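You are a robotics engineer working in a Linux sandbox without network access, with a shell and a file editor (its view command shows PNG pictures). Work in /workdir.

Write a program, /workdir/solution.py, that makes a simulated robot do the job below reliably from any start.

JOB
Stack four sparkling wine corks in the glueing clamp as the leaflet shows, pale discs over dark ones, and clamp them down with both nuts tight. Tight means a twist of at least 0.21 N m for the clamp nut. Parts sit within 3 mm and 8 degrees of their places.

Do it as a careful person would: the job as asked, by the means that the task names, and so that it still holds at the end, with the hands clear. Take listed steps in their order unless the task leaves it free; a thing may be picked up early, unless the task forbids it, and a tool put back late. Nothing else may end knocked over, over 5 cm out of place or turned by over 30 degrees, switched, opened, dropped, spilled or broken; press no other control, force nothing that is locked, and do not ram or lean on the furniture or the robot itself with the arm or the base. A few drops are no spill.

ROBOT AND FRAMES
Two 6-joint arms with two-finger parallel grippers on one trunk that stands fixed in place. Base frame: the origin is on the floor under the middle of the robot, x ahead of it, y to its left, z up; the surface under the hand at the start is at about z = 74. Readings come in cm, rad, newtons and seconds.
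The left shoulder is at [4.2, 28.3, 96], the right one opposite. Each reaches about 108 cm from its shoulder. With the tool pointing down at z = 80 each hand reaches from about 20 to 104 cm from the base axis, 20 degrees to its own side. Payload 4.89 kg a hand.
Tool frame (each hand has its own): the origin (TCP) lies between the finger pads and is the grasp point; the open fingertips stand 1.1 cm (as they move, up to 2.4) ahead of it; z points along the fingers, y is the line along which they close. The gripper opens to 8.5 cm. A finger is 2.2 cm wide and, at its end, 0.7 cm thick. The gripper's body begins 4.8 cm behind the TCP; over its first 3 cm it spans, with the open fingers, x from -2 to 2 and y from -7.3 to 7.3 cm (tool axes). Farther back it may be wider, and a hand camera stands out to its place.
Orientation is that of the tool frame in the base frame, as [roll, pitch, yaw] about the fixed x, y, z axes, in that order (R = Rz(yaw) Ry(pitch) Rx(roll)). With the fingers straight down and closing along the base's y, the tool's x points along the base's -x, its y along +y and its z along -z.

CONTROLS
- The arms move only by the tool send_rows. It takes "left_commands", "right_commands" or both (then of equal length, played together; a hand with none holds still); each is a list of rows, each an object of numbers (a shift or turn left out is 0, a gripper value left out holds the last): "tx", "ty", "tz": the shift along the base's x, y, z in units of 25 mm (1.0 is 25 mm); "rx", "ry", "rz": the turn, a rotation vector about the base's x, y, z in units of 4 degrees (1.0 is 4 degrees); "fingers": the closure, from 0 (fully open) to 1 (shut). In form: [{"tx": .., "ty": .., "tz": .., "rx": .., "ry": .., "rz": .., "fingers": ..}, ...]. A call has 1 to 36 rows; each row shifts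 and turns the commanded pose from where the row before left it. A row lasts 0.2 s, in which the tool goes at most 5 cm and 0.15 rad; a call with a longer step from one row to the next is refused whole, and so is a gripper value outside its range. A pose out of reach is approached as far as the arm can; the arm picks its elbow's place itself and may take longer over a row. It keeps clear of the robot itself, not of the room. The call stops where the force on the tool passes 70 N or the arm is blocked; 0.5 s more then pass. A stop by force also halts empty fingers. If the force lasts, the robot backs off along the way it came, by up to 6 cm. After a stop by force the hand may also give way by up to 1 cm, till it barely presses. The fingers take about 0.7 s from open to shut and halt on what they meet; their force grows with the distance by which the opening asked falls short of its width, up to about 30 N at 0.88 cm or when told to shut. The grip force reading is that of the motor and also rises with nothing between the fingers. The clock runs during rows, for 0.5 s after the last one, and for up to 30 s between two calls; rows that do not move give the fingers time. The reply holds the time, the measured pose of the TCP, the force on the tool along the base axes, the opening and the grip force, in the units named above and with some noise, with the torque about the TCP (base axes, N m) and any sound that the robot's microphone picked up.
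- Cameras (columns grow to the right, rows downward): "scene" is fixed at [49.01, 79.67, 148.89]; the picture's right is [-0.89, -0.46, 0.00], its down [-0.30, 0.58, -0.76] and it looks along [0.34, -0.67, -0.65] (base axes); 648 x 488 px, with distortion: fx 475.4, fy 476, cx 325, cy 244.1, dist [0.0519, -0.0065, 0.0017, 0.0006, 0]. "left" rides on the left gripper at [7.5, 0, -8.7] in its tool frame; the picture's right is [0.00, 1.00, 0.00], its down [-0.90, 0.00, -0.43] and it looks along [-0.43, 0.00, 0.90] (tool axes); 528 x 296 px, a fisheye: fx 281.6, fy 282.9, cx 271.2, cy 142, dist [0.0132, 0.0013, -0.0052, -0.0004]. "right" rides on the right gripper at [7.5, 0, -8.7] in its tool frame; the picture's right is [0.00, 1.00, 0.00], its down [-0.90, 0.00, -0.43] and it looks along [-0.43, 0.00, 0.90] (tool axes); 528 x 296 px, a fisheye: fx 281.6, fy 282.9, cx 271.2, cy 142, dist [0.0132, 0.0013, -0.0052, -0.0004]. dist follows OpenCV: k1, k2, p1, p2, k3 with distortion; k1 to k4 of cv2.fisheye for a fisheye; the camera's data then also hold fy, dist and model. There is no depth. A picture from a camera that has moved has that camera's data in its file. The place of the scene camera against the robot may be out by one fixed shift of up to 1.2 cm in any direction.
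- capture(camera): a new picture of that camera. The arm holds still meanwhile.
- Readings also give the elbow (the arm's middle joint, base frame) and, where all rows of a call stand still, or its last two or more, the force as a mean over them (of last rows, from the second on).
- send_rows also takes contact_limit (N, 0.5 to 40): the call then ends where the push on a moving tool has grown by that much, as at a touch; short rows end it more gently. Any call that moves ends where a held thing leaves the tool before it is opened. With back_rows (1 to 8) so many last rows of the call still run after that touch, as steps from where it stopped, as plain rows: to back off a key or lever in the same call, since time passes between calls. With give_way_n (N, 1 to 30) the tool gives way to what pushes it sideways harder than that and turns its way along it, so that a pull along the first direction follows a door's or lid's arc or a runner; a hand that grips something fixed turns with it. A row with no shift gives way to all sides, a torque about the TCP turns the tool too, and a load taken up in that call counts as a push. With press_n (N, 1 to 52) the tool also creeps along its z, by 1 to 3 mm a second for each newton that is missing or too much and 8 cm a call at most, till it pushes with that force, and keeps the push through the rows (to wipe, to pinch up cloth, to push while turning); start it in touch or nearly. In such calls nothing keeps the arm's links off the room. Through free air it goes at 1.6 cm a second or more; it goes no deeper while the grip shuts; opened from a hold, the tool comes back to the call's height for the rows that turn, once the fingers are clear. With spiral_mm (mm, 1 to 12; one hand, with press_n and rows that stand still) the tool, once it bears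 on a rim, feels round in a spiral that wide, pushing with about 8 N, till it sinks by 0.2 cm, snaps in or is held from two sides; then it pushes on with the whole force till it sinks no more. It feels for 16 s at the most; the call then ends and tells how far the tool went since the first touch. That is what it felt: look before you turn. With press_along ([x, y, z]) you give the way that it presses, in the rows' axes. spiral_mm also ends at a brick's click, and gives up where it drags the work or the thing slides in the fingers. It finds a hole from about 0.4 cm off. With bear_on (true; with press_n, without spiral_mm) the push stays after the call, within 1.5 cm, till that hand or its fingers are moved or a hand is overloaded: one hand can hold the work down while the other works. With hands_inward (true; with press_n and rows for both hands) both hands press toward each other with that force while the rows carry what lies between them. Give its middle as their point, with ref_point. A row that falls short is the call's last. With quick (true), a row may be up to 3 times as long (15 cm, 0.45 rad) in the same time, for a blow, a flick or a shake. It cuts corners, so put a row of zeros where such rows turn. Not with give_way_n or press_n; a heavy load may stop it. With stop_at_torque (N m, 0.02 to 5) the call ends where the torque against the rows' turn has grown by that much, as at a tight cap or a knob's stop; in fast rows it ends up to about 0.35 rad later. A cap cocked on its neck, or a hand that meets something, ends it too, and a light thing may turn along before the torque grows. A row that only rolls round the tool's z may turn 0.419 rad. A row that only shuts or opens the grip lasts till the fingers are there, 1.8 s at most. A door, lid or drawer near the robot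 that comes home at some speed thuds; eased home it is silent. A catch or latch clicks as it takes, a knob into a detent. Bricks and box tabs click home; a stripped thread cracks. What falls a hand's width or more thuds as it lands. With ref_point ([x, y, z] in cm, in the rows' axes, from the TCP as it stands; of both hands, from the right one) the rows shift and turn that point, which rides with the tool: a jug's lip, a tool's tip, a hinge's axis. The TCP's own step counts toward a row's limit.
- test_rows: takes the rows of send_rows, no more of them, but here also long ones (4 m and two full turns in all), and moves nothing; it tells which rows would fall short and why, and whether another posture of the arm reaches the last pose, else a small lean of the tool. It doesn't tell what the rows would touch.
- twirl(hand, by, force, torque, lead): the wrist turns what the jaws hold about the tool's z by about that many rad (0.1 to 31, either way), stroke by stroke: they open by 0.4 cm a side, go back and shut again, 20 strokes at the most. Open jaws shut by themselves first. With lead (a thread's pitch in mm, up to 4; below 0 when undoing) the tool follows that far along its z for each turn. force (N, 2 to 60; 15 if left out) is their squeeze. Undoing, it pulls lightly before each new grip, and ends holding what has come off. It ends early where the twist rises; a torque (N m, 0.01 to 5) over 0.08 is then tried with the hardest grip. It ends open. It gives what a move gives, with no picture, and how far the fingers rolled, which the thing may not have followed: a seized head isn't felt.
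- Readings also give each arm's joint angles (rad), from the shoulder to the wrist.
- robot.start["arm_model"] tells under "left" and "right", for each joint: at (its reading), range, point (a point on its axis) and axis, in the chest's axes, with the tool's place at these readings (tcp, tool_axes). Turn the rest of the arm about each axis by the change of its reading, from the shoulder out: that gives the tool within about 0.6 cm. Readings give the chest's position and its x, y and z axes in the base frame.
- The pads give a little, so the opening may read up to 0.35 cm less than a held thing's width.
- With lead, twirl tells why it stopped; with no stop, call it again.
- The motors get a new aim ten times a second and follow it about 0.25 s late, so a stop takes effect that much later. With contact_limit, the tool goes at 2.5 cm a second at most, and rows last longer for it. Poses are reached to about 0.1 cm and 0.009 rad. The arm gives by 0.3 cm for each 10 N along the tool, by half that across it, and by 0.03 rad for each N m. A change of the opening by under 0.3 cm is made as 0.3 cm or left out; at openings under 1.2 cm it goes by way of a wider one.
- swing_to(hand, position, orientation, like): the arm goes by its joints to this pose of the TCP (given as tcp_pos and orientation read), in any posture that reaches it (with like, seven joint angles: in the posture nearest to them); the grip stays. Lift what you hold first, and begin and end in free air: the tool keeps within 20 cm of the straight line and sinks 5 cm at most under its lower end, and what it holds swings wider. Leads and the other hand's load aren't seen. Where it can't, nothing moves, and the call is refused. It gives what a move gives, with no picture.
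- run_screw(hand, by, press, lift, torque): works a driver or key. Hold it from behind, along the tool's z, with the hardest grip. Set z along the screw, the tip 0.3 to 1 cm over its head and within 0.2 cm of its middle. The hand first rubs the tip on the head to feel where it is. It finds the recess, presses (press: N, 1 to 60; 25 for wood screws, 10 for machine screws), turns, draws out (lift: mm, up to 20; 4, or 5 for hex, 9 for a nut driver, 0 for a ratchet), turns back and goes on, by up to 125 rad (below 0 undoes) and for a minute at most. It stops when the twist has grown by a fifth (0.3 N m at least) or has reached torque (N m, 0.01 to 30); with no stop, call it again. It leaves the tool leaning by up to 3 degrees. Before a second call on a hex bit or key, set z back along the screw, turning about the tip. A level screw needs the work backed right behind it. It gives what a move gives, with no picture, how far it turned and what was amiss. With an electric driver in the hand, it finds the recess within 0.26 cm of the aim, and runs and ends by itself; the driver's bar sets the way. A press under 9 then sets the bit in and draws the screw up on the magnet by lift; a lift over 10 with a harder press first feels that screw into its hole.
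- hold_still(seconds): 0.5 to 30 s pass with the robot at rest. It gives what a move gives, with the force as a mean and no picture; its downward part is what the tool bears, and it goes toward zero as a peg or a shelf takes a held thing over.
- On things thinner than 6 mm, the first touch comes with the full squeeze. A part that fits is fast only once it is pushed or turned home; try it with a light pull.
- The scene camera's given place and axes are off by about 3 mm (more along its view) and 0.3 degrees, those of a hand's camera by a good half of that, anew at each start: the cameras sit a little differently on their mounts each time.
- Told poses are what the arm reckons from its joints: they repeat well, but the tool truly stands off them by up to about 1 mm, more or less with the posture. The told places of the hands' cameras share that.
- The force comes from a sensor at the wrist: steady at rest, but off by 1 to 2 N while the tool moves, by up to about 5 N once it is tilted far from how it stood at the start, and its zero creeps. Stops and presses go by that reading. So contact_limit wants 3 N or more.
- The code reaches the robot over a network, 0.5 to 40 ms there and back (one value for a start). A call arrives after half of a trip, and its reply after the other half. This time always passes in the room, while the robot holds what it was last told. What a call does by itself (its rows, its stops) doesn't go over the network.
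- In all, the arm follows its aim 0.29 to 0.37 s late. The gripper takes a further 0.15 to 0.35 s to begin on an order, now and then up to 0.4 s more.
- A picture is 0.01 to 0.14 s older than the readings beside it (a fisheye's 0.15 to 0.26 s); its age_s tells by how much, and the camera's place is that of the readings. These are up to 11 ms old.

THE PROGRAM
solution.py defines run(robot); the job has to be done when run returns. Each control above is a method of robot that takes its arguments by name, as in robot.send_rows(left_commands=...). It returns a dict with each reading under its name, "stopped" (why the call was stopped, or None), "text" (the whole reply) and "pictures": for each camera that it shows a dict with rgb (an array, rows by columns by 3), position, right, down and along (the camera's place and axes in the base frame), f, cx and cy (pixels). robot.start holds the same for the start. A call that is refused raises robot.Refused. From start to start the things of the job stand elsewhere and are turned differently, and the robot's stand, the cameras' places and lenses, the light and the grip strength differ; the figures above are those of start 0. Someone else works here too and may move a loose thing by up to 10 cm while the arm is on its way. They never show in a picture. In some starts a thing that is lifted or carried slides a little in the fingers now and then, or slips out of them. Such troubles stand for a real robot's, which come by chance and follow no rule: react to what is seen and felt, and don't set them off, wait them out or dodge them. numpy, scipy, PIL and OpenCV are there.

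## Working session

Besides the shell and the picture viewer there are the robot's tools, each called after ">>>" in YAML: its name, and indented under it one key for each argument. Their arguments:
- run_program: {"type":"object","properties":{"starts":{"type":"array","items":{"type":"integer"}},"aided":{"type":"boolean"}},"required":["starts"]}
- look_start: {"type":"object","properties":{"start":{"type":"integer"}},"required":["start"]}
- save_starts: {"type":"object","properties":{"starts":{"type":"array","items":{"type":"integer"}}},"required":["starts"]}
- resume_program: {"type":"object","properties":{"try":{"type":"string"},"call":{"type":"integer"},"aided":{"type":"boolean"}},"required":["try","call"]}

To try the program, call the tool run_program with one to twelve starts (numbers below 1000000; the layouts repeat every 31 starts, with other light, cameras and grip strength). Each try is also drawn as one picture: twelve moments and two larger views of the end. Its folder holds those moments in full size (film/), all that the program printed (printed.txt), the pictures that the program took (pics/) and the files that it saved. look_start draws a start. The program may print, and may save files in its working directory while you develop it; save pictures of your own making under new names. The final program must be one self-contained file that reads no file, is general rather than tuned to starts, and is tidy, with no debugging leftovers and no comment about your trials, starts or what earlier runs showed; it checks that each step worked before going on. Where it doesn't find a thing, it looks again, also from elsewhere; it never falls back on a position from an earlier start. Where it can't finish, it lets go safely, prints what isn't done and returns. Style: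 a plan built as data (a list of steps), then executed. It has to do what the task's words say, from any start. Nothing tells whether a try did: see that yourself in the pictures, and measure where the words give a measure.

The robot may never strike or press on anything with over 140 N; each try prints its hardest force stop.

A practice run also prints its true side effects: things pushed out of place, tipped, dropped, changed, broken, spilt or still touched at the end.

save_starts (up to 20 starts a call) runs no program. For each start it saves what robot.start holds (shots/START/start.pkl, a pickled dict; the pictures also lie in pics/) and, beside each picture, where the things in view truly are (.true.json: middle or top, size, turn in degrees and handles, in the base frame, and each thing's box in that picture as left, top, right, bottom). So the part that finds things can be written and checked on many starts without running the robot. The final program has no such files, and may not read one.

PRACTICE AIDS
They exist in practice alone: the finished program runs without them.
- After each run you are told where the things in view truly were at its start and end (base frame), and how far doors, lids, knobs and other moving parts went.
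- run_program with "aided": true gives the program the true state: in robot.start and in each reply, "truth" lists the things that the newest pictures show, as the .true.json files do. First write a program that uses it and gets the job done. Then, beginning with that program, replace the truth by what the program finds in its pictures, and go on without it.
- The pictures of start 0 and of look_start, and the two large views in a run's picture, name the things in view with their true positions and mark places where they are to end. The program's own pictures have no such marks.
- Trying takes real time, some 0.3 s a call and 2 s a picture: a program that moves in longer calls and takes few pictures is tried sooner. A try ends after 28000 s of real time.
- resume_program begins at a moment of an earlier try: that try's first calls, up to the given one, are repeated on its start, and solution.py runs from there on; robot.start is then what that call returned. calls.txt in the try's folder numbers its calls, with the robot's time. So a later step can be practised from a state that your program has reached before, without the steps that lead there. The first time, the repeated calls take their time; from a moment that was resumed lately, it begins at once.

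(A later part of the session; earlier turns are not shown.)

```bash
cd /workdir && cat src/i_job.py
```

```text
# ---------------------------------------------------------------- the job

PARK = {"left": Pose(np.array([42.0, 46.0, 102.0])), "right": Pose(np.array([38.0, -27.0, 102.0]))}

# Rounds of places (x, y, yaw, lean) from which the hands look over the table.
SURVEY_HEIGHT = TABLE + 23.0
SURVEYS = ({"left": [(70, 46, 0, 0), (85, 37, 0, 10), (83, 15, 0, 10), (70, 6, 0, 0)],
            "right": [(80, -8, 0, 10), (84, -27, 0, 10), (70, -22, 0, 0)]},
           {"left": [(76, 54, 15, 0), (88, 48, -20, 5), (76, 26, -10, 0), (86, 4, 15, 5)],
            "right": [(66, -8, 10, 0), (86, -18, 20, 5), (76, -31, -15, 0)]})

# The fingertips reach past a disc and may land on the stack, so that the disc falls the last bit.
DISC_DROP = 0.55
PITCH = 0.125

# The twist that is asked of a nut, in N m, by how often it has not been reached. Weak fingers slip at less.
TIGHT_TORQUES = (0.3, 0.3, 0.3, 0.3, 0.27, 0.25, 0.25, *[0.23] * 6)


class Job:
    """The actions of which the plan is made. Each raises Trouble where it finds that it has not worked."""

    def __init__(self, robot):
        readings = dict(robot.start)
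        self.hands = [Hand(robot, side, readings) for side in PARK]
        self.bench = Bench()
        self.setbacks = 0

    def planner(self, margin=MARGINS[0]):
        return Planner(self.bench, self.hands, self.setbacks, margin)

    def planned(self, method, *arguments):
        """What this method of the planner finds, with less room to spare if it must be."""
        with contextlib.suppress(Trouble):
            return method(self.planner(), *arguments)
        return method(self.planner(MARGINS[1]), *arguments)

    def go(self, hand, pose, opening=None):
        """Takes the hand to this pose, with the other one out of its way."""
        relief = Relief(self.bench)
        for other in self.hands:
            if other is not hand and np.linalg.norm(other.pose.p - PARK[other.side].p) > 1.0:
                other.travel(PARK[other.side], relief)
        hand.travel(pose, relief, opening)

    def withdraw(self):
        """Draws the hands in, level at first, since one may begin above the rack's shelf."""
        for hand in self.hands:
            hand.move(PARK[hand.side].at(hand.pose.p[2]), PARK[hand.side])

    def park(self):
        for hand in self.hands:
            hand.travel(PARK[hand.side], Relief(self.bench))

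    # Looking

    def survey(self):
        """Looks over the table, and closer and again from elsewhere if something is missing."""
        views = []
        for stations in SURVEYS:
            for hand in self.hands:
                hand.base = None
                for x, y, yaw, lean in stations[hand.side]:
                    self.go(hand, Pose(np.array([x, y, SURVEY_HEIGHT]), yaw, lean), FULL_OPENING)
                    views.append(hand.look())
            self.bench.survey(views)
            lacking = [kind for kind in self.bench.missing() if kind in SLAB_SIZE]
            if self.bench.missing() and not lacking:
                self.hunt(views)
            note("survey", self.bench.missing())
            if not self.bench.missing():
                return
        if lacking:
            raise Trouble(f"the {lacking[0]} is not to be seen")

    def inspect(self, suspect):
        """Looks from several sides at what may be a missing part; tells what it is and how sure that is."""
        hand, poses = self.planner().close_looks(suspect)
        views = []
        for pose in poses:
            self.go(hand, pose, FULL_OPENING)
            views.append(hand.look(self.bench.mounted()))
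        return self.bench.identify(views, suspect.xy) if views else (suspect, 0.0)

    def hunt(self, views):
        """Takes the suspects for the missing parts that they look like from close by, the surest first."""
        found = []
        for suspect in self.bench.suspects(views):
            seen = any(distance(suspect.xy, part.xy) < 1.0 for part, _ in found)
            if len(found) < 8 and not seen and suspect.kind in self.bench.missing() and self.bench.is_free(suspect.xy):
                found.append(self.inspect(suspect))
                if found[-1][1] > 0.56:
                    self.bench.admit(found[-1][0])
        for part, sureness in sorted(found, key=lambda pair: -pair[1]):
            if sureness > (0.37 if part.kind in SHINY else 0.49) - 0.015 * self.setbacks:
                self.bench.admit(part)

    def calibrate(self, number):
        """Learns how the camera sits on its mount, by looking at the same parts from all round."""
        hand = self.hands[number]
        poses, parts = self.planner().calibration(hand)
        views = []
        for pose in poses:
            self.go(hand, pose, 2 * RADIUS + GRIP_PLAY)
            views.append(hand.look())
        parts = [search(views, part, 1.0)[0] for part in parts]
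        _, share, error = adjust(views, parts, (8, 4, 2, 2), 3.0, np.zeros(6))
        note("calibrated", hand.side, share, error)
        if share < 0.5:
            raise Trouble(f"the {hand.side} camera's pictures do not agree")
        hand.mount_error = error

    def slab_seen(self, hand, slab, reaches, leeway):
        """The slab as the hand sees it from where it is now."""
        seen, share = fit([hand.look(self.bench.mounted())], slab, reaches, leeway)
        note("slab", slab.kind, 1 + (leeway < 1), share, seen.xy, seen.yaw, seen.xy - slab.xy)
        if share < 0.3:
            raise Trouble(f"the {slab.kind} is not where it was")
        return seen

    def sight(self, hand, kind):
        """Looks at the whole slab from its side."""
        self.go(hand, self.planner().slab_look(hand, self.bench.slabs[kind]), FULL_OPENING)
        self.bench.add(self.slab_seen(hand, self.bench.slabs[kind], (10, 5, 3, 2), 3.0))
        return self.bench.slabs[kind]

    def sight_base(self, hand):
        hand.base = hand.base or self.sight(hand, "base")

    def slab_below(self, hand, slab, along):
        """The slab, shifted so that this place along it is where the hand sees it from close above."""
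        seen = self.slab_seen(hand, slab, (6, 3, 2), 0.15)
        return replace(slab, xy=slab.xy + seen.point(along) - slab.point(along))

    @staticmethod
    def part_below(hand, part):
        """The part as the hand sees it from close above."""
        views = [hand.look()]
        seen, sureness = search(views, part, 1.25)
        seen, share = fit(views, seen, (3, 2))
        note("part", part.kind, sureness, tint_match(views, seen), share, seen.xy - part.xy)
        if sureness < 0.42 or share < 0.3 or not tint_match(views, seen):
            raise Trouble(f"the {part.kind} is not where it was")
        return seen

    # Carrying

    def take(self, transfer):
        hand, site, thing = transfer.hand, transfer.source, transfer.source.thing
        bar = thing.kind == "bar" and self.sight(hand, "bar")
        self.go(hand, transfer.pick.shifted(z=site.rise), grip_width(thing, transfer.pick.yaw) + GRIP_PLAY)
        self.bench.remove(thing)
        self.bench.doubted.append(thing)
        seen = self.slab_below(hand, bar, 0.0) if bar else thing if thing.tilt else self.part_below(hand, thing)
        site = replace(site, thing=seen)
        pick = site.pose(transfer.pick.yaw, transfer.pick.lean)
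        if hand.feel(pick, seen.top - seen.foot + 1.0) > 0.35:
            raise Trouble(f"the fingers met something on their way down to the {thing.kind}")
        hand.hold(seen)
        self.bench.doubted.pop()
        hand.origin = site, pick
        hand.move(pick.shifted(z=site.rise))

    def set_down(self, hand, site, pose):
        """Leaves what the hand holds at a free site."""
        self.go(hand, pose.shifted(z=site.rise))
        hand.feel(hand.placing(site.thing, pose), 2.0)
        hand.release()
        hand.rise(site.rise)

    def shift(self, transfer):
        """Takes a thing to a free site; one that had fallen over is looked at anew."""
        self.take(transfer)
        self.set_down(transfer.hand, transfer.target, transfer.place)
        thing = transfer.target.thing
        if thing.tilt:
            thing, sureness = self.inspect(thing)
            if sureness < 0.33:
                raise Trouble(f"the {thing.kind} has rolled away")
        self.bench.add(thing)

    def nudge(self, bar):
        """Pushes the bar to where it can be gripped, and looks where it has gone."""
        hand, along, start, push = self.planned(Planner.nudge, bar)
        note("nudge", hand.side, along, push, start.yaw, start.lean)
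        start = start.shifted(self.sight(hand, "bar").point(along) - bar.point(along))
        self.go(hand, start.shifted(z=LOOK_RISE), 0.0)
        if hand.feel(start, LOOK_RISE - 0.5) < 0.3:
            hand.feel(start.shifted(push), 0.0)
        hand.rise(LOOK_RISE)
        self.survey()

    def fetch(self, kind, places):
        """Takes up a thing for the first of these places in the clamp, by way of free sites if need be."""
        for _ in range(6):
            things = self.bench.loose(kind)
            upright, fallen = ([thing for thing in things if bool(thing.tilt) == tipped] for tipped in (False, True))
            if not things:
                raise Trouble(f"no loose {kind} is to be seen")
            if fallen and (not upright or self.setbacks > 2):
                self.shift(self.planned(Planner.righting, fallen[self.setbacks % len(fallen)]))
                continue
            if kind == "bar" and not self.planner(MARGINS[1]).leans(table_site(things[0])):
                self.nudge(things[0])
                continue
            targets = [clamp_site(self.bench.base, kind, along) for along in places]
            transfer = self.planned(Planner.next_transfer, upright, targets)
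            if transfer.target is targets[0]:
                self.sight_base(transfer.hand)
                if kind == "bar":
                    # In the hand it hides the base, so the close look has to come first.
                    transfer.hand.base = self.hover(transfer, 0.0)
                self.take(transfer)
                return transfer
            self.shift(transfer)
        raise Trouble(f"the {kind} cannot be brought to the clamp")

    def hover(self, transfer, along):
        """Takes the hand over its place in the clamp; gives the base as it is seen from there."""
        hand = transfer.hand
        self.go(hand, transfer.place.shifted(z=transfer.target.rise), None if hand.held else FULL_OPENING)
        return hand.base if isinstance(hand.held, Slab) else self.slab_below(hand, hand.base, along)

    def insert(self, transfer, along):
        """Lowers what the hand holds onto its seat, and lets go of it there."""
        hand, kind = transfer.hand, transfer.target.thing.kind
        site = clamp_site(self.hover(transfer, along), kind, along)
        pose = hand.placing(site.thing, site.pose(transfer.place.yaw, transfer.place.lean))
        hand.feel(pose, site.rise - 0.9)
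        if "disc" in kind:
            pose = pose.shifted(z=DISC_DROP)
        if hand.pose.p[2] - pose.p[2] > 0.3 and hand.work_in(pose) > 0.85:
            raise Trouble(f"the {kind} does not go in")
        if abs(hand.width - GRIP[kind][0]) > 0.45:
            raise Trouble(f"the {kind} has turned in the fingers")
        hand.release()
        hand.rise(site.rise)

    def gauge(self, along, height, width=CAGE_WIDTH):
        """Shuts a hand to this width across the clamp, just above this height; tells which, and if it met a part."""
        hand, pose = self.planner().gauge(along, height + 0.25)
        rise = STUD_TOP + MOUTH_GAP - height
        self.sight_base(hand)
        self.go(hand, pose.shifted(z=rise), GAUGE_OPENING)
        pose = gauge_pinch(self.slab_below(hand, hand.base, along), along, height + 0.25, pose.yaw, pose.lean)
        if hand.feel(pose, rise - 0.5) > 0.3:
            raise Trouble("something lies on the clamp")
        hand.grip(width)
        note("gauge", along, height, width, hand.width)
        return hand, hand.width > width + 0.2

    def clear_off(self, kind, *place):
        """Takes away what has fallen onto the clamp, where the gauge meets it at this place."""
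        (along, height), (hand, met) = place[:2], self.gauge(*place)
        if not met:
            hand.back_out()
            return
        base, pose = self.bench.base, hand.pose
        thing = (replace(base, kind=kind) if kind == "bar" else Part("body", at_height(base.point(along), TABLE), 90))
        hand.origin = self.planner().landing(hand, thing, round(pose.lean), pose.yaw)
        if hand.origin:
            hand.grip(0.0)
            hand.carry(replace(thing, foot=height) if kind == "bar" else replace(thing, p=at_height(thing.xy, height)))
        raise Trouble("a part has fallen onto the clamp")

    def sits(self, kind, along):
        """Whether a thing of this kind has come to sit in its place after all."""
        seat = seated(self.bench.base, kind, along)
        self.clear_off(kind, along, seat.foot + (seat.size[2] if kind == "bar" else FACE[kind]) + 0.1)
        hand, met = self.gauge(along, seat.foot + (kind == "body"))
        hand.back_out()
        return met

    def press_stack(self, along):
        """Presses on the pad, and so feels whether all under it is there and lies flat; takes off one that jams."""
        hand, pose = self.planner().probe(along)
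        self.sight_base(hand)
        self.go(hand, pose.shifted(z=STUD_TOP + MOUTH_GAP - SEAT["bar"]), 0.0)
        boss = self.slab_below(hand, hand.base, along).point(along)
        excess = hand.touch(poke(boss, SEAT["bar"], pose.yaw, pose.lean), 1.0, 10.0)
        hand.lift(STUD_TOP + MOUTH_GAP)
        note("stack", hand.side, pose.lean, excess)
        if excess > 0.3:
            self.clear_off("pad", along, SEAT["pad"])
        if abs(excess) > 0.3:
            raise Trouble("the stack is not of the right height")

    def install(self, kind, along):
        """Puts a thing of this kind into its cage or onto its studs."""
        if not (self.setbacks and self.sits(kind, along)):
            for place in self.bench.comb_places() if self.bench.missing() and self.setbacks % 2 else ():
                self.clear_off(kind, *place)
            self.insert(self.fetch(kind, [place for place in PLACES[kind] if place <= along]), along)
        if kind == "pad":
            self.press_stack(along)
        self.bench.installed(kind, along)

    # The clamp

    def bring_within_reach(self):
        """Slides the base by its studs till each can be reached from straight above."""
        for hand in self.hands:
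            hand.base = None
        if self.planner().nut_slack(self.bench.base) >= 0.0:
            return
        way, blocking, holds = self.planner().base_move()
        note("base move", way[-1].xy - way[0].xy, way[-1].yaw - way[0].yaw, blocking, [(h.along, h.pose.lean) for h in holds])
        for thing in blocking:
            self.shift(self.planned(Planner.relay, table_site(thing), thing.xy, lambda site: 0.0, way))
        hands = [hold.hand for hold in holds]
        for hand in hands:
            self.sight_base(hand)
        self.park()
        for hold in holds:
            hand, along, pose = hold.hand, hold.along, hold.pose
            hand.travel(pose.shifted(z=STUD_RISE), Relief(self.bench), STUD_WIDTH + GRIP_PLAY)
            base = self.slab_below(hand, hand.base, along)
            if hand.feel(stud_pinch(base, along, pose.yaw, pose.lean), STUD_RISE - 0.5) > 0.5:
                raise Trouble("the fingers met something on their way down the stud")
        for hand in hands:
            hand.grip(0.0)
        slide(hands, self.bench.base, way[-1])
        self.bench.slabs["base"] = way[-1]
        for hand in hands:
            hand.release()
        for hand in hands:
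            hand.rise(STUD_RISE)
        self.survey()
        if self.planner().nut_slack(self.bench.base) < 0.0:
            raise Trouble("the clamp is still too far off")

    def over_nut(self, along, opening):
        hand, pose = self.planner().nut_pose(self.bench.base, along)
        self.sight_base(hand)
        self.go(hand, pose.shifted(z=NUT_RISE), opening)
        return hand, nut_pinch(self.slab_below(hand, hand.base, along), along, pose.yaw)

    def turn_nut(self, along, angle, torque):
        """Turns the nut on by at most this angle in rad; tells whether the twist rose to this torque."""
        hand, pose = self.over_nut(along, 2 * RADIUS + GRIP_PLAY)
        if hand.feel(pose.shifted(z=PITCH * angle / math.tau), NUT_RISE - 0.5) > 0.35:
            raise Trouble("the fingers do not get round the nut")
        stopped = hand.call("twirl", hand=hand.side, by=angle, lead=10 * PITCH, torque=torque)
        hand.rise(NUT_RISE)
        return bool(stopped) and "torque asked for" in stopped

    def gap_under_nut(self, along):
        """Feels how far the nut stands above the bar beside it; the hand leans where it has to, to reach that."""
        hand, pose = self.over_nut(along, 0.0)
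        inward = self.bench.base.point(along - math.copysign(3.5, along))
        lean = 0.0 if hand.arm.slack(pose.shifted(inward - pose.p[:2], NUT_RISE)) >= 0.0 else 10.0
        nut = 0.7 + hand.touch(poke(pose.p[:2], SEAT["nut"] + HEIGHT["nut"] + 0.7, pose.yaw, lean), 1.0)
        hand.move(hand.pose.shifted(inward - pose.p[:2]))
        bar = hand.touch(poke(inward, SEAT["nut"], pose.yaw, lean), 0.8)
        hand.rise(1.5)
        note("gap", along, lean, nut, bar, nut - bar)
        if abs(bar) > 0.55:
            raise Trouble("the bar does not lie on the pads")
        return nut - bar

    def run_nut_down(self, along):
        """Stops just short of the bar, which one nut alone would lever off the far stacks."""
        for _ in range(7):
            gap = self.gap_under_nut(along)
            if gap < 0.08:
                return
            self.turn_nut(along, min(math.tau * (gap - 0.03) / PITCH, 14.5), TIGHT_TORQUES[0])
        raise Trouble("the nut does not run down its thread")

    def tighten(self):
        """Turns the nuts by turns, till each has twice held against the twist."""
        outcomes = {along: [] for along in STUDS}
        while any(held.count(True) < 2 for held in outcomes.values()):
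            for along, held in outcomes.items():
                if held.count(False) == len(TIGHT_TORQUES):
                    raise Trouble("a nut does not come tight")
                if held.count(True) < 3:
                    held.append(self.turn_nut(along, 2.5, TIGHT_TORQUES[held.count(False)]))

    # After trouble

    def let_go(self):
        """Puts back what a hand holds, and lifts the open hands clear of the clamp."""
        for hand in self.hands:
            if not hand.held and hand.pose.p[2] < STUD_TOP + 4.0:
                hand.release(min(hand.width + GRIP_PLAY, GAUGE_OPENING))
            hand.lift(STUD_TOP + 4.0)
            if hand.held:
                self.set_down(hand, *hand.origin)

    def recover(self):
        self.let_go()
        self.survey()


# ---------------------------------------------------------------- the plan

@dataclass
class Step:
    words: str
    action: object
    arguments: tuple = ()


STUD_ORDER = tuple(enumerate(PLACES["nut"], 1))
PLAN = [
    Step("draw the hands in", Job.withdraw),
    Step("find the clamp and the parts", Job.survey),
    *(Step(f"calibrate the {side} camera", Job.calibrate, (number,)) for number, side in enumerate(PARK)),
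    Step("bring the clamp within reach", Job.bring_within_reach),
    *(Step(f"put a {kind} into cage {number}", Job.install, (kind, along))
      for kind in ("body", "dark disc", "pale disc", "pad") for number, along in enumerate(PLACES[kind], 1)),
    Step("keep the clamp within reach", Job.bring_within_reach),
    Step("lay the bar on the pads", Job.install, ("bar", 0.0)),
    *(Step(f"set a nut on stud {number}", Job.install, ("nut", along)) for number, along in STUD_ORDER),
    *(Step(f"run nut {number} down", Job.run_nut_down, (along,)) for number, along in STUD_ORDER),
    Step("tighten both nuts", Job.tighten),
    Step("take the hands clear", Job.park),
]
ATTEMPTS = 8


def perform(job, step, troubles):
    """Does the step, looking again and trying anew after trouble; tells whether it worked."""
    for attempt in range(ATTEMPTS):
        try:
            job.setbacks = attempt
            if attempt:
                job.recover()
            step.action(job, *step.arguments)
            return True
        except troubles as trouble:
            print(f"{step.words}: {trouble}")
    return False


def run(robot):
    job, troubles = Job(robot), (Trouble, robot.Refused)
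    for number, step in enumerate(PLAN):
        if not perform(job, step, troubles):
            with contextlib.suppress(*troubles):
                job.let_go()
                job.park()
            print("Not done: " + "; ".join(step.words for step in PLAN[number:]))
            return
    print("Done: four corks are stacked and both nuts are tight.")
```

```bash
cd /workdir && cat src/g_hand.py && cat dev/tins.py
```

```text
# ---------------------------------------------------------------- moving the hands

MOST_ROWS = 36
ROW_SHIFT = 2.5
ROW_TURN = 4.0
STILL = {"tx": 0.0}


class Hand:
    """An arm with its gripper and camera. Both hands share the newest readings."""

    def __init__(self, robot, side, readings):
        self.robot, self.side, self.readings = robot, side, readings
        self.arm = Arm(np.add(robot.start["arm_model"][side]["point"][0], robot.start["chest position"]))
        self.mount_error = np.zeros(6)
        self.base = None
        self.held = None
        self.load = []
        self.offset = np.zeros(3)
        self.origin = None

    def reading(self, name):
        return np.array(self.readings[f"{self.side}_{name}"], float)

    @property
    def width(self):
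        return float(self.reading("grip_width"))

    @property
    def axes(self):
        return Rotation.from_euler("xyz", self.reading("orientation")).as_matrix()

    @property
    def pose(self):
        axes = self.axes
        yaw = bearing(axes[:, 1]) - 90
        lean = bearing([-axes[2, 2], axes[:2, 2] @ heading(yaw)])
        return self.arm.unwound(Pose(self.reading("tcp_pos"), yaw, lean))

    def shape(self, opening=None):
        """Points on the hand and its load, in the tool frame."""
        points = hand_points(round(min(self.width, FULL_OPENING) if opening is None else opening, 1))
        return np.concatenate([points, *self.load])

    def rows(self, way):
        """The rows that lead through these poses, from where the hand is."""
        rows, p, axes = [], self.reading("tcp_pos"), self.axes
        for pose in way:
            turn = Rotation.from_matrix(pose.axes @ axes.T).as_rotvec(degrees=True)
            values = [*(pose.p - p) / ROW_SHIFT, *turn / ROW_TURN]
            rows.append(dict(zip(("tx", "ty", "tz", "rx", "ry", "rz"), map(float, values))))
            p, axes = pose.p, pose.axes
        return rows

    def call(self, control, **arguments):
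        """Calls a control of the robot and tells why it stopped, if it did."""
        self.readings.update(getattr(self.robot, control)(**arguments))
        stopped = self.readings["stopped"]
        if stopped and "left the tool" in stopped:
            self.held, self.load = None, []
            raise Trouble("the part slipped out of the fingers")
        return stopped

    def send(self, rows, **options):
        for first in range(0, len(rows), MOST_ROWS):
            stopped = self.call("send_rows", **{f"{self.side}_commands": rows[first:first + MOST_ROWS]}, **options)
            if stopped:
                return stopped
        return None

    def move(self, *corners, opening=None):
        """Goes through these poses, pausing at each, and comes to rest in the last."""
        for ahead in (corners, corners[-1:]):
            way = [self.pose]
            for corner in ahead:
                way += way[-1].way_to(self.arm.unwound(corner), 4.0)
                way.append(way[-1])
            rows = self.rows(way[1:]) + [STILL]
            if opening is not None:
                rows[0]["fingers"] = 1.0 - opening / FULL_OPENING
            stopped = self.send(rows)
            off = np.linalg.norm(self.pose.p - way[-1].p)
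            if stopped or not 0.4 < off < 2.0:
                break
        if stopped or off > 0.6:
            raise Trouble(f"the {self.side} hand did not arrive: {stopped or 'it fell short'}")

    def travel(self, goal, relief, opening=None):
        """The fingers go to this opening on the way, or beforehand if they are too wide for the goal."""
        if opening is not None and opening < self.width and relief.under(goal, self.shape()) < 0.0:
            self.grip(opening)
        shape = np.concatenate([self.shape(), self.shape(opening)])
        self.move(*self.arm.route(self.pose, goal, relief, shape), opening=opening)

    def lift(self, height):
        """Goes up till the fingertips and the load are above this height, straight as far as the arm reaches."""
        pose = self.pose
        goal = pose.shifted(z=height - (pose.p + self.shape() @ pose.axes.T)[:, 2].min())
        if goal.p[2] > pose.p[2]:
            self.send(self.rows(pose.way_to(goal, 4.0)))
            self.move(self.arm.drawn_in(goal, 0.5))

    def feel(self, goal, straight):
        """Comes down to the pose, the last so much straight, till it meets something; tells how far short."""
        goal = self.arm.unwound(goal)
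        corner = goal.at(min(goal.p[2] + straight, self.pose.p[2]))
        self.send(self.rows(self.pose.way_to(corner, 0.5) + corner.way_to(goal, 0.4)), contact_limit=6.0)
        return float(np.linalg.norm(self.pose.p - goal.p))

    def work_in(self, goal):
        """Feels round for the opening and presses on gently; tells how far the hand stays above the pose."""
        self.send([STILL] * 3, press_n=8.0, press_along=[0.0, 0.0, -1.0], spiral_mm=3.5)
        return self.pose.p[2] - goal.p[2]

    def touch(self, pose, within, force=3.0):
        """Comes down slowly past the pose till it pushes so hard; tells how far above the pose that was."""
        above = pose.shifted(z=within)
        self.move(above)
        self.send(self.rows(above.way_to(pose.shifted(z=-within), 0.08)), contact_limit=force)
        excess = self.pose.p[2] - pose.p[2]
        self.move(above)
        return excess

    def grip(self, width):
        self.send([{"fingers": float(np.clip(1.0 - width / FULL_OPENING, 0.0, 1.0))}])

    def hold(self, thing):
        """Shuts the fingers on the thing. One that has fallen may settle between them."""
        width = grip_width(thing, self.pose.yaw)
        least, most = (min(HEIGHT[thing.kind], 2.4) - 0.2, width + 0.4) if thing.tilt else (width - 0.16, width + 0.16)
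        self.grip(0.0)
        if not least <= self.width <= most:
            raise Trouble(f"the fingers did not shut on the {thing.kind}")
        self.carry(thing)

    def carry(self, thing):
        pose = self.pose
        self.held, self.load = thing, [(thing.body() - pose.p) @ pose.axes]
        self.offset = (at_height(thing.xy, thing.foot) - pose.p) @ pose.axes * [1.0, 0.0, 1.0]

    def placing(self, thing, pose):
        """The pose, shifted so that what the hand holds comes to stand where this thing does."""
        return pose if thing.tilt else replace(pose, p=at_height(thing.xy, thing.foot) - pose.axes @ self.offset)

    def release(self, opening=None):
        self.grip(opening or self.width + GRIP_PLAY)
        self.held, self.load = None, []

    def back_out(self):
        self.release(GAUGE_OPENING)
        self.lift(STUD_TOP + MOUTH_GAP)

    def rise(self, by):
        self.move(self.pose.shifted(z=by))

    def look(self, past=()):
        """A view from the hand's camera, which leaves out the hand itself and these things."""
        picture = self.robot.capture(camera=self.side)["pictures"][self.side]
        pose = self.pose
        outlines = [box_points([box], 1.5) for box in hand_boxes(min(self.width, FULL_OPENING)) if box[2][1] > -8.0]
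        own = [pose.p + points @ pose.axes.T for points in outlines + self.load]
        return View(picture, own + [thing.body() for thing in past], self.mount_error)


def slide(hands, slab, goal):
    """The hands take the slab that they hold along the table."""
    count = 2 + math.ceil(max(distance(slab.point(along), goal.point(along)) for along in STUDS) / 0.8)
    commands = {}
    for hand in hands:
        pose = hand.pose
        spot = slab.local(pose.p[:2])
        way = [Pose(at_height(step.point(*spot), pose.p[2]), pose.yaw + step.yaw - slab.yaw, pose.lean)
               for step in slab.way_to(goal, min(count, MOST_ROWS))]
        commands[f"{hand.side}_commands"] = hand.rows(way)
    hands[0].call("send_rows", **commands)
"""insertion statistics from logs: tins.py RUNPREFIX.."""
import sys,re,glob,numpy as np,collections
rows=[]
for pre in sys.argv[1:]:
  for f in sorted(glob.glob(f'/workdir/runs/{pre}*/log.txt')):
    L=open(f).read().split('\n'); step=''
    for i,l in enumerate(L):
        if l.startswith('STEP'): step=l[5:].split(' call')[0]
        m=re.search(r'#(\d+) t\S+ (\w) feel<insert.*?\[(.*?)\] y(\S+) l(\S+) F\[(.*?)\]',l)
        if m:
            p=np.array(eval(m[3])); nxt=L[i+1:i+4]; w=next((x for x in nxt if 'work_in' in x),None); q=np.array(eval(re.search(r'\[(.*?)\] y',w.split('spiral_mm')[1])[1])) if w else None
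            tr=next((x[8:] for x in L[i+1:i+24] if x.startswith(('TROUBLE','STEP'))),''); tr=tr if any(k in tr for k in('go in','fallen','turned','height')) else ''
            kind=next(k for k in('body','dark','pale','pad','bar','nut') if k in step.replace('on the pads',''))
            rows.append((f.split('/')[-2],int(m[1]),kind,m[2],round(float(m[5])),round(float(m[4])),p,q,tr,eval(m[6])))
T=collections.defaultdict(lambda:[0,0,0])
for r in rows:
    k=(r[2].replace('dark','disc').replace('pale','disc'),'+'if r[4]>5 else '-' if r[4]<-5 else '0',min(abs(r[4])//15,2)*15); T[k][0]+=1; T[k][1]+=r[7] is not None; T[k][2]+=bool(r[8])
for k in sorted(T): print(k,T[k])
for r in rows:
    if r[7] is not None or r[8]: print(r[0],r[1],r[2],r[3],'l',r[4],'y',r[5],r[6],'F',r[9],None if r[7] is None else np.round(r[7]-r[6],2),r[8])
```

```bash
cd /workdir && cat src/h_plan.py
```

```text
# ---------------------------------------------------------------- planning grasps

LEANS = (0, 10, -10, 20, -20, 27, -27, 34, -34, 41, -41, 44, 47)
RIGHTING_LEANS = (-56, -45, -30, -15, 0, 15, 30, 45)
ALL_YAWS = tuple(range(0, 360, 10))
LOOK_RISE = 6.0
STUD_WIDTH = 0.8
STUD_RISE = 7.5
NUT_RISE = 2.5
NUDGE_GAP = 0.6
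RELAY_COST = 100.0

# Rolls and heights from which a camera looks at one part, to learn how it sits on its mount.
CALIBRATION_LOOKS = ((-120, 8.0), (0, 8.0), (120, 8.0), (60, 15.0))


@dataclass(eq=False)
class Site:
    """A thing where it is to be taken or left: from how high, at which yaws, and what is no obstacle then."""
    thing: object
    rise: float
    yaws: tuple
    without: tuple
    floor: float = -np.inf
    aside: float = 0.0

    def pose(self, yaw, lean):
        """The grasp here with the yaw that is nearest to this one."""
        if self.yaws is not ALL_YAWS:
            yaw += min((wrap(suited - yaw) for suited in self.yaws), key=abs)
        return grasp(self.thing, yaw, lean, self.floor).shifted(self.aside * heading(self.thing.yaw))


def table_site(thing):
    yaws = (thing.yaw, thing.yaw + 180) if thing.has_yaw else ALL_YAWS
    floor = TABLE + SLAB_SIZE["disc tray"][2] if thing.foot == PEDESTAL_TOP else thing.foot
    return Site(thing, LOOK_RISE, yaws, (thing,), floor)


def fallen_sites(part):
    """Ways to grip a fallen part, the surest first: square to it, with a deep bite, and at its middle."""
    site = table_site(part)
    for yaws, bite, aside in itertools.product((site.yaws, ALL_YAWS), BITES, (0.0, 0.8)):
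        yield replace(site, yaws=yaws, floor=part.middle[2] - bite - 0.1, aside=aside)


def righting_turns(part, yaw):
    """The changes of lean that stand a fallen part up, if it is gripped at this yaw; none if that is by its ends."""
    sign = round(heading(yaw - part.yaw)[0]) if part.has_yaw else 1
    return sign * part.tilt, sign * (part.tilt - PERIOD[part.kind])


def clamp_site(base, kind, along):
    """The fingers close across the base, so that they pass between the pins."""
    thing = seated(base, kind, along)
    mouth = STUD_TOP if kind in ("bar", "nut") else PIN_TOP
    yaws = ALL_YAWS if kind == "nut" else (base.yaw, base.yaw + 180)
    return Site(thing, mouth + MOUTH_GAP - thing.foot, yaws, (along,))


def stud_pinch(base, along, yaw, lean):
    """Low enough not to tip the base, and high enough for the stud's end to clear the palm."""
    return pinch(at_height(base.point(along), STUD_TOP - 5.2), STUD_TOP - 6.6, STUD_WIDTH, yaw, lean)


def nut_pinch(base, along, yaw):
    return pinch(at_height(base.point(along), STUD_TOP), SEAT["nut"] + 0.25, 2 * RADIUS, yaw, 0.0)


def gauge_pinch(base, along, height, yaw, lean):
    """The lower corners of the fingertips come down to this height, on either side of this place."""
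    return pinch(at_height(base.point(along), height + 0.5 * heading(abs(lean))[1]), height, 2 * RADIUS, yaw, lean)


def nudged(bar, along, travel):
    """The bar after this place along it has been pushed so far across; friction holds back its other end."""
    lever = (bar.size[0] / 4) ** 2
    shift = travel / (1.0 + along ** 2 / lever)
    return bar.moved([*shift * heading(bar.yaw + 90), math.degrees(shift * along / lever)])


def beside(bar, along, side, yaw, lean):
    """The pose in which the shut fingers stand on this side of the bar, just clear of it."""
    pose = poke(bar.point(along), TABLE + 0.3, yaw, lean)
    points = pose.p + hand_points(0.0) @ pose.axes.T
    overlap = (-side * bar.local(points[points[:, 2] < bar.top + 0.2, :2])[1]).max() + bar.size[1] / 2
    return pose.shifted(side * (overlap + NUDGE_GAP) * heading(bar.yaw + 90))


def slide_cost(change):
    return math.hypot(*change[:2]) + 0.15 * abs(change[2])


@dataclass(eq=False)
class StudHold:
    hand: Hand
    along: float
    pose: Pose


@dataclass(eq=False)
class Transfer:
    hand: Hand
    source: Site
    pick: Pose
    target: Site
    place: Pose
    cost: float


class Planner:
    """Finds hands and poses for the bench as it is now. After setbacks it varies its choices."""

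    def __init__(self, bench, hands, setbacks=0, margin=MARGINS[0]):
        self.bench, self.hands = bench, hands
        self.relief = lru_cache(None)(lambda *without: Relief(bench, without, margin))
        self.grasps = lru_cache(None)(self.find_grasps)
        self.whim = partial(np.random.default_rng(setbacks).uniform, 0.0, 8.0 * setbacks)

    def clear(self, hand, pose, rise, width, relief):
        """Whether the open hand can come down to this pose from so high."""
        shape = hand_points(width + GRIP_PLAY)
        return all(hand.arm.room(pose.shifted(z=z), relief, shape) >= 0 for z in (rise, 0.0))

    def find_grasps(self, hand, site, lean):
        poses = (hand.arm.unwound(site.pose(yaw, lean)) for yaw in site.yaws)
        relief = self.relief(*site.without)
        return [pose for pose in poses if self.clear(hand, pose, site.rise, grip_width(site.thing, pose.yaw), relief)]

    def leans(self, site):
        """The leans at which a hand can grip at this site."""
        return [lean for lean in LEANS if any(self.grasps(hand, site, lean) for hand in self.hands)]

    def strains(self, hand, site, lean):
        """The grasps at this site, each with a cost for being near the arm's limits."""
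        return [(pose, 5.0 * max(1.5 - hand.arm.slack(pose.shifted(z=site.rise)), 0.0)
                 + max(abs(hand.arm.roll(pose)) - 120, 0) / 8 + self.whim()) for pose in self.grasps(hand, site, lean)]

    def direct(self, source, target, leans=LEANS):
        """The best way to take the thing straight to the target. It stays level, as the lean is kept."""
        found = []
        for lean, hand in itertools.product(leans, self.hands):
            if found and abs(lean) > min(transfer.cost for transfer in found):
                break
            places, cost = self.strains(hand, target, lean), abs(lean) + self.whim()
            picks = self.strains(hand, source, lean) if places else ()
            for (pick, first), (place, second) in itertools.product(picks, places):
                strain = first + second + abs(pick.yaw - place.yaw) / 30
                found.append(Transfer(hand, source, pick, target, place, cost + strain))
        return min(found, key=lambda transfer: transfer.cost, default=None)

    def free_sites(self, thing, goal, keep_off=()):
        """Sites for the thing with room all round, those on the way to the goal first."""
        relief = Relief(self.bench, (thing,))
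        for slab in keep_off:
            relief.add_slab(slab)
        if "disc" in thing.kind and not thing.tilt:
            for xy in sorted(self.bench.pedestals(), key=lambda xy: distance(xy, goal)):
                if all(distance(xy, part.xy) > 3.5 for part in self.bench.parts):
                    yield table_site(Part(thing.kind, at_height(xy, PEDESTAL_TOP)))
        taken, cramped = (grown(relief.heights, room) > TABLE for room in (2.5, 6.5 if thing.tilt else 2.5))
        grid, (near, far) = GRID[::10, ::10][~taken[::10, ::10]], self.bench.rim
        costs = np.linalg.norm(grid - thing.xy, axis=1) / 2 + np.linalg.norm(grid - goal, axis=1)
        for xy in grid[np.argsort(costs + 25.0 * cramped[cells(grid)], kind="stable")]:
            spots = ([replace(thing, xy=xy, yaw=thing.yaw + turn) for turn in range(0, 180, 30)]
                     if thing.kind == "bar" else [replace(thing, p=at_height(xy, TABLE))])
            for spot in spots:
                body = spot.body()[:, :2]
                if not taken[cells(body)].any() and ((body > near + 3.0) & (body < far - 3.0)).all():
                    yield table_site(spot)

    def relay(self, source, goal, onward, keep_off=()):
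        """A transfer to a free site from which it can go on; onward tells the cost of that."""
        best, leans = None, self.leans(source)
        for site in itertools.islice(self.free_sites(source.thing, goal, keep_off), 120):
            site = replace(site, without=source.without)
            second = onward(site)
            first = second is not None and self.direct(source, site, leans)
            if first:
                first.cost += second + 25.0 * ("disc" in site.thing.kind and site.thing.foot == TABLE)
                best = min(best or first, first, key=lambda transfer: transfer.cost)
                if first.cost < 25.0:
                    break
        if best is None:
            raise Trouble(f"the {source.thing.kind} is out of reach")
        return best

    def next_transfer(self, things, targets):
        """The next transfer for the first target, with the things shared out among all targets."""
        sources = [table_site(thing) for thing in things]
        offers = [[self.direct(source, target) for source in sources] for target in targets]
        costs = [[(offer.cost if offer else RELAY_COST) + distance(source.thing.xy, target.thing.xy) ** 2 / 500
                  for offer, source in zip(row, sources)] for row, target in zip(offers, targets)]
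        chosen = dict(zip(*optimize.linear_sum_assignment(costs))).get(0, np.argmin(costs[0]))

        def onward(site):
            transfer = self.direct(site, targets[0])
            return transfer and transfer.cost

        return offers[0][chosen] or self.relay(sources[chosen], targets[0].thing.xy, onward)

    def landing(self, hand, thing, lean, yaw):
        """A free site where the hand can leave the thing with this lean, and its pose there, near this yaw."""
        goal = hand.arm.shoulder[:2] * [0.0, 0.4] + [80.0, 0.0]
        near = (site for site in self.free_sites(thing, goal) if distance(site.thing.xy, hand.arm.shoulder) < 90.0)
        for site in itertools.islice(near, 80):
            site = site if thing.kind == "bar" else replace(site, yaws=ALL_YAWS)
            places = [(pose, cost + abs(pose.yaw - yaw) / 30) for pose, cost in self.strains(hand, site, lean)]
            if places:
                return site, min(places, key=lambda place: place[1])[0]
        return None

    def righting(self, part):
        """A transfer to a free site, on which the lean changes so that the part comes upright, or nearly."""
        for source in fallen_sites(part):
            options = []
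            for hand, lean in itertools.product(self.hands, RIGHTING_LEANS):
                for pick, strain in self.strains(hand, source, lean):
                    strain += 2 * abs(wrap(pick.yaw - part.yaw, 90)) * part.has_yaw
                    for turn, end in itertools.product(righting_turns(part, pick.yaw), RIGHTING_LEANS):
                        options.append((strain + abs(lean + turn - end) + (abs(lean) + abs(end)) / 4, hand, pick, end))
            for _, hand, pick, end in sorted(options, key=lambda option: option[0])[:40]:
                landing = self.landing(hand, part, end, pick.yaw)
                if landing:
                    return Transfer(hand, source, pick, *landing, 0.0)
        raise Trouble(f"the fallen {part.kind} is out of reach")

    def nudge(self, bar):
        """A hand, a place along the bar, a pose beside it and a push that bring the bar to where it can be gripped."""
        barred = (self.relief(bar, self.bench.base).heights > TABLE) & (bar.outside(GRID) > 0.4)
        for along, travel, side in itertools.product((0.0, 12.5, -12.5), (6.0, 5.0, 4.0, 3.0, 2.0), (1, -1)):
            goal, push = nudged(bar, along, -side * travel), -side * (travel + NUDGE_GAP) * heading(bar.yaw + 90)
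            free = not any(barred[cells(step.body())].any() for step in bar.way_to(goal, 3))
            leans = LEANS if free and self.leans(replace(table_site(goal), without=(bar,))) else ()
            for lean, hand, yaw in itertools.product(leans, self.hands, ALL_YAWS):
                start = hand.arm.unwound(beside(bar, along, side, yaw, lean))
                way = [start.shifted(share * push) for share in np.linspace(0.0, 1.0, 5)]
                if all(self.clear(hand, pose, LOOK_RISE, 0.0, self.relief(bar)) for pose in way):
                    return hand, along, start, push
        raise Trouble("the bar is out of reach")

    def gauge(self, along, height):
        """A hand and a pose in which its fingers can feel across the clamp at this place."""
        for lean, hand, turn in itertools.product(LEANS, self.hands, (0, 180)):
            pose = gauge_pinch(self.bench.base, along, height, self.bench.base.yaw + turn, lean)
            if self.clear(hand, pose, STUD_TOP + MOUTH_GAP - height, GAUGE_OPENING - GRIP_PLAY, self.relief(along)):
                return hand, pose
        raise Trouble("the clamp is out of reach")

    def probe(self, along):
        """A hand and a pose in which its shut fingers come down on the pad of this cage."""
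        xy = self.bench.base.point(along)
        for lean, hand in itertools.product((0, 10, 20), self.hands):
            pose = poke(xy, SEAT["bar"], hand.arm.facing(xy), lean)
            if self.clear(hand, pose, STUD_TOP + MOUTH_GAP - SEAT["bar"], 0.0, self.relief(along)):
                return hand, pose
        raise Trouble("the clamp is out of reach")

    def nut_pose(self, base, along):
        """The hand that best reaches this stud from straight above, and its pose there."""
        poses = {hand: nut_pinch(base, along, hand.arm.facing(base.point(along))) for hand in self.hands}
        hand = max(self.hands, key=lambda hand: hand.arm.slack(poses[hand]))
        return hand, poses[hand]

    def nut_slack(self, base):
        return min(hand.arm.slack(pose.shifted(z=NUT_RISE)) for hand, pose in (self.nut_pose(base, s) for s in STUDS))

    def stud_holds(self, way, cleared):
        """The hands, each with a stud, a yaw and a lean, that can slide the base along this way.

        One hand will do where the base trails behind its stud, if the fingers close along the pull.
        """
        def holds(hand, along):
            for lean, turn in itertools.product((0, 12, 22, 30, 37, 43), (0, 20, -20, 40, -40, 65, -65, 90, -90)):
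                yaw = hand.arm.facing(way[0].point(along)) + turn
                poses = [stud_pinch(base, along, yaw + base.yaw - way[0].yaw, lean) for base in (way[0], way[-1])]
                if all(self.clear(hand, pose, STUD_RISE, STUD_WIDTH, relief)
                       for pose, relief in zip(poses, reliefs[along])):
                    yield StudHold(hand, along, poses[0])

        after = copy.copy(self.bench)
        after.slabs = {**after.slabs, "base": way[-1]}
        reliefs = {along: [Relief(bench, (along, *cleared)) for bench in (self.bench, after)] for along in STUDS}
        pairs = [pair for studs in (STUDS, STUDS[::-1])
                 for pair in itertools.product(*(itertools.islice(holds(*both), 8) for both in zip(self.hands, studs)))]
        for one, other in sorted(pairs, key=lambda pair: pair[0].pose.lean + pair[1].pose.lean):
            relief = Relief(self.bench, (other.along, *cleared)).add_arm(one.hand.arm, one.pose)
            if self.clear(other.hand, other.pose, STUD_RISE, STUD_WIDTH, relief):
                return [one, other]
        for hand, along in itertools.product(self.hands, STUDS):
            trail = way[-1].point(-along) - way[0].point(-along)
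            ahead, aside = way[len(way) // 2].local(way[len(way) // 2].xy + trail)
            pull = bearing(way[-1].point(along) - way[0].point(along))
            for hold in holds(hand, along) if ahead * along > 0 and abs(aside) < 0.8 else ():
                if abs(wrap(hold.pose.yaw + 90 - pull, 180)) < 25:
                    return [hold]
        return None

    def base_ways(self):
        """Ways of the base that bring both studs within reach, short ones first, each with what lies in it."""
        base = self.bench.base
        movable = [thing for thing in (*self.bench.parts, *self.bench.loose("bar")) if thing.foot == TABLE]
        barred = (grown(Relief(self.bench, (base, *movable)).heights, 1.0) > TABLE) & (base.outside(GRID) > 0.4)
        changes = [(*shift, turn) for shift in square(18.0, 1.0).reshape(-1, 2) for turn in range(-24, 25, 4)]
        for change in sorted(changes, key=slide_cost):
            way = base.way_to(base.moved(np.array(change)), 8)
            if self.nut_slack(way[-1]) < 1.5 or way[-1].body()[:, 0].min() < self.bench.rim[0, 0] + 2.0:
                continue
            if not any(barred[cells(slab.body())].any() for slab in way):
                gaps = {thing: [slab.outside(thing.body()[:, :2]).min() for slab in way] for thing in movable}
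                blocking = [thing for thing in movable if min(gaps[thing][1:]) < min(1.5, gaps[thing][0] - 0.05)]
                clearing = sum(12.0 if thing.kind == "bar" else 5.0 for thing in blocking)
                yield slide_cost(change) + clearing, way, blocking

    def base_move(self):
        """The best way for the base, what has to be cleared from it, and how the hands hold the studs."""
        for _, way, blocking in sorted(itertools.islice(self.base_ways(), 300), key=lambda option: option[0]):
            holds = self.stud_holds(way, blocking)
            if holds:
                return way, blocking, holds
        raise Trouble("there is no room to bring the clamp within reach")

    def calibration(self, hand):
        """Poses round a part of cork, which does not glint, and the parts that they show."""
        def near(part):
            return [other for other in corks if distance(other.xy, part.xy) < 9.0]

        corks = [part for part in self.bench.parts if part.kind not in SHINY]
        shape = hand_points(2 * RADIUS + GRIP_PLAY)
        costs = {part: distance(part.xy, hand.arm.shoulder) - 4 * len(near(part)) + 2 * self.whim() for part in corks}
        for part in sorted(corks, key=costs.get):
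            poses = [Pose(at_height(part.xy, part.top + rise), hand.arm.facing(part.p) + roll)
                     for roll, rise in CALIBRATION_LOOKS]
            if all(hand.arm.room(pose, self.relief(), shape, True) >= 0.5 for pose in poses):
                return poses, near(part)
        raise Trouble(f"the {hand.side} hand has nothing to look at")

    def close_looks(self, part):
        """The nearer hand, and poses from which it sees the part from several sides."""
        hand = min(self.hands, key=lambda hand: distance(part.xy, hand.arm.shoulder))
        options = sorted(itertools.product((16, 19, 23, 28), (0, 15, 30, 42), (0, 25, -25, 50, -50)),
                         key=lambda option: 3 * option[0] + option[1] / 2 + abs(option[2]) / 2)
        poses = []
        for yaw in hand.arm.facing(part.p) + np.array([-100, 0, 100]):
            tried = (aimed(part.middle, gap, yaw + turn, lean) for gap, lean, turn in options)
            poses += itertools.islice((pose for pose in tried if pose.p[2] > part.top + 3.0 and hand.arm.room(
                pose, self.relief(), hand_points(FULL_OPENING), True) >= 1.0), 1)
        return hand, poses

    def slab_look(self, hand, slab):
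        """A pose from which the hand sees the whole slab, as nearly from its side as may be."""
        middle, shape = at_height(slab.xy, slab.top), hand.shape(None if hand.held else FULL_OPENING)
        options = itertools.product((25, 29, 34, 40), (0, 12, 25, 38), (0, 20, -20, 40, -40), (90, -90))
        for gap, lean, turn, side in sorted(options, key=lambda o: 2 * o[0] + o[1] / 2 + abs(o[2]) / 2):
            pose = hand.arm.unwound(aimed(middle, gap, slab.yaw + side + turn, lean))
            if abs(hand.arm.roll(pose)) < 125 and hand.arm.room(pose, self.relief(), shape, True) >= 0.3:
                return pose
        raise Trouble(f"the {hand.side} hand cannot get a look at the {slab.kind}")
```

```bash
cd /workdir && grep -h "NOTE gap" runs/042_start*/log.txt | awk '{print $4}' | sort | uniq -c; grep -l "NOTE gap [-0-9.]* 10" runs/042_start*/log.txt; grep -h "NOTE gap" runs/042_start117/log.txt
```

```text
     81 0.0
     10 10.0
runs/042_start1047/log.txt
runs/042_start1078/log.txt
runs/042_start117/log.txt
NOTE gap 12.8 0.0 0.78 -0.03 0.81
NOTE gap 12.8 0.0 0.5 -0.02 0.52
NOTE gap 12.8 0.0 0.22 -0.04 0.26
NOTE gap 12.8 0.0 -0.02 -0.01 -0.01
NOTE gap -12.8 10.0 0.62 -0.03 0.65
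NOTE gap -12.8 10.0 0.33 -0.03 0.36
NOTE gap -12.8 10.0 0.04 -0.05 0.09
NOTE gap -12.8 10.0 -0.02 -0.03 0.01
```

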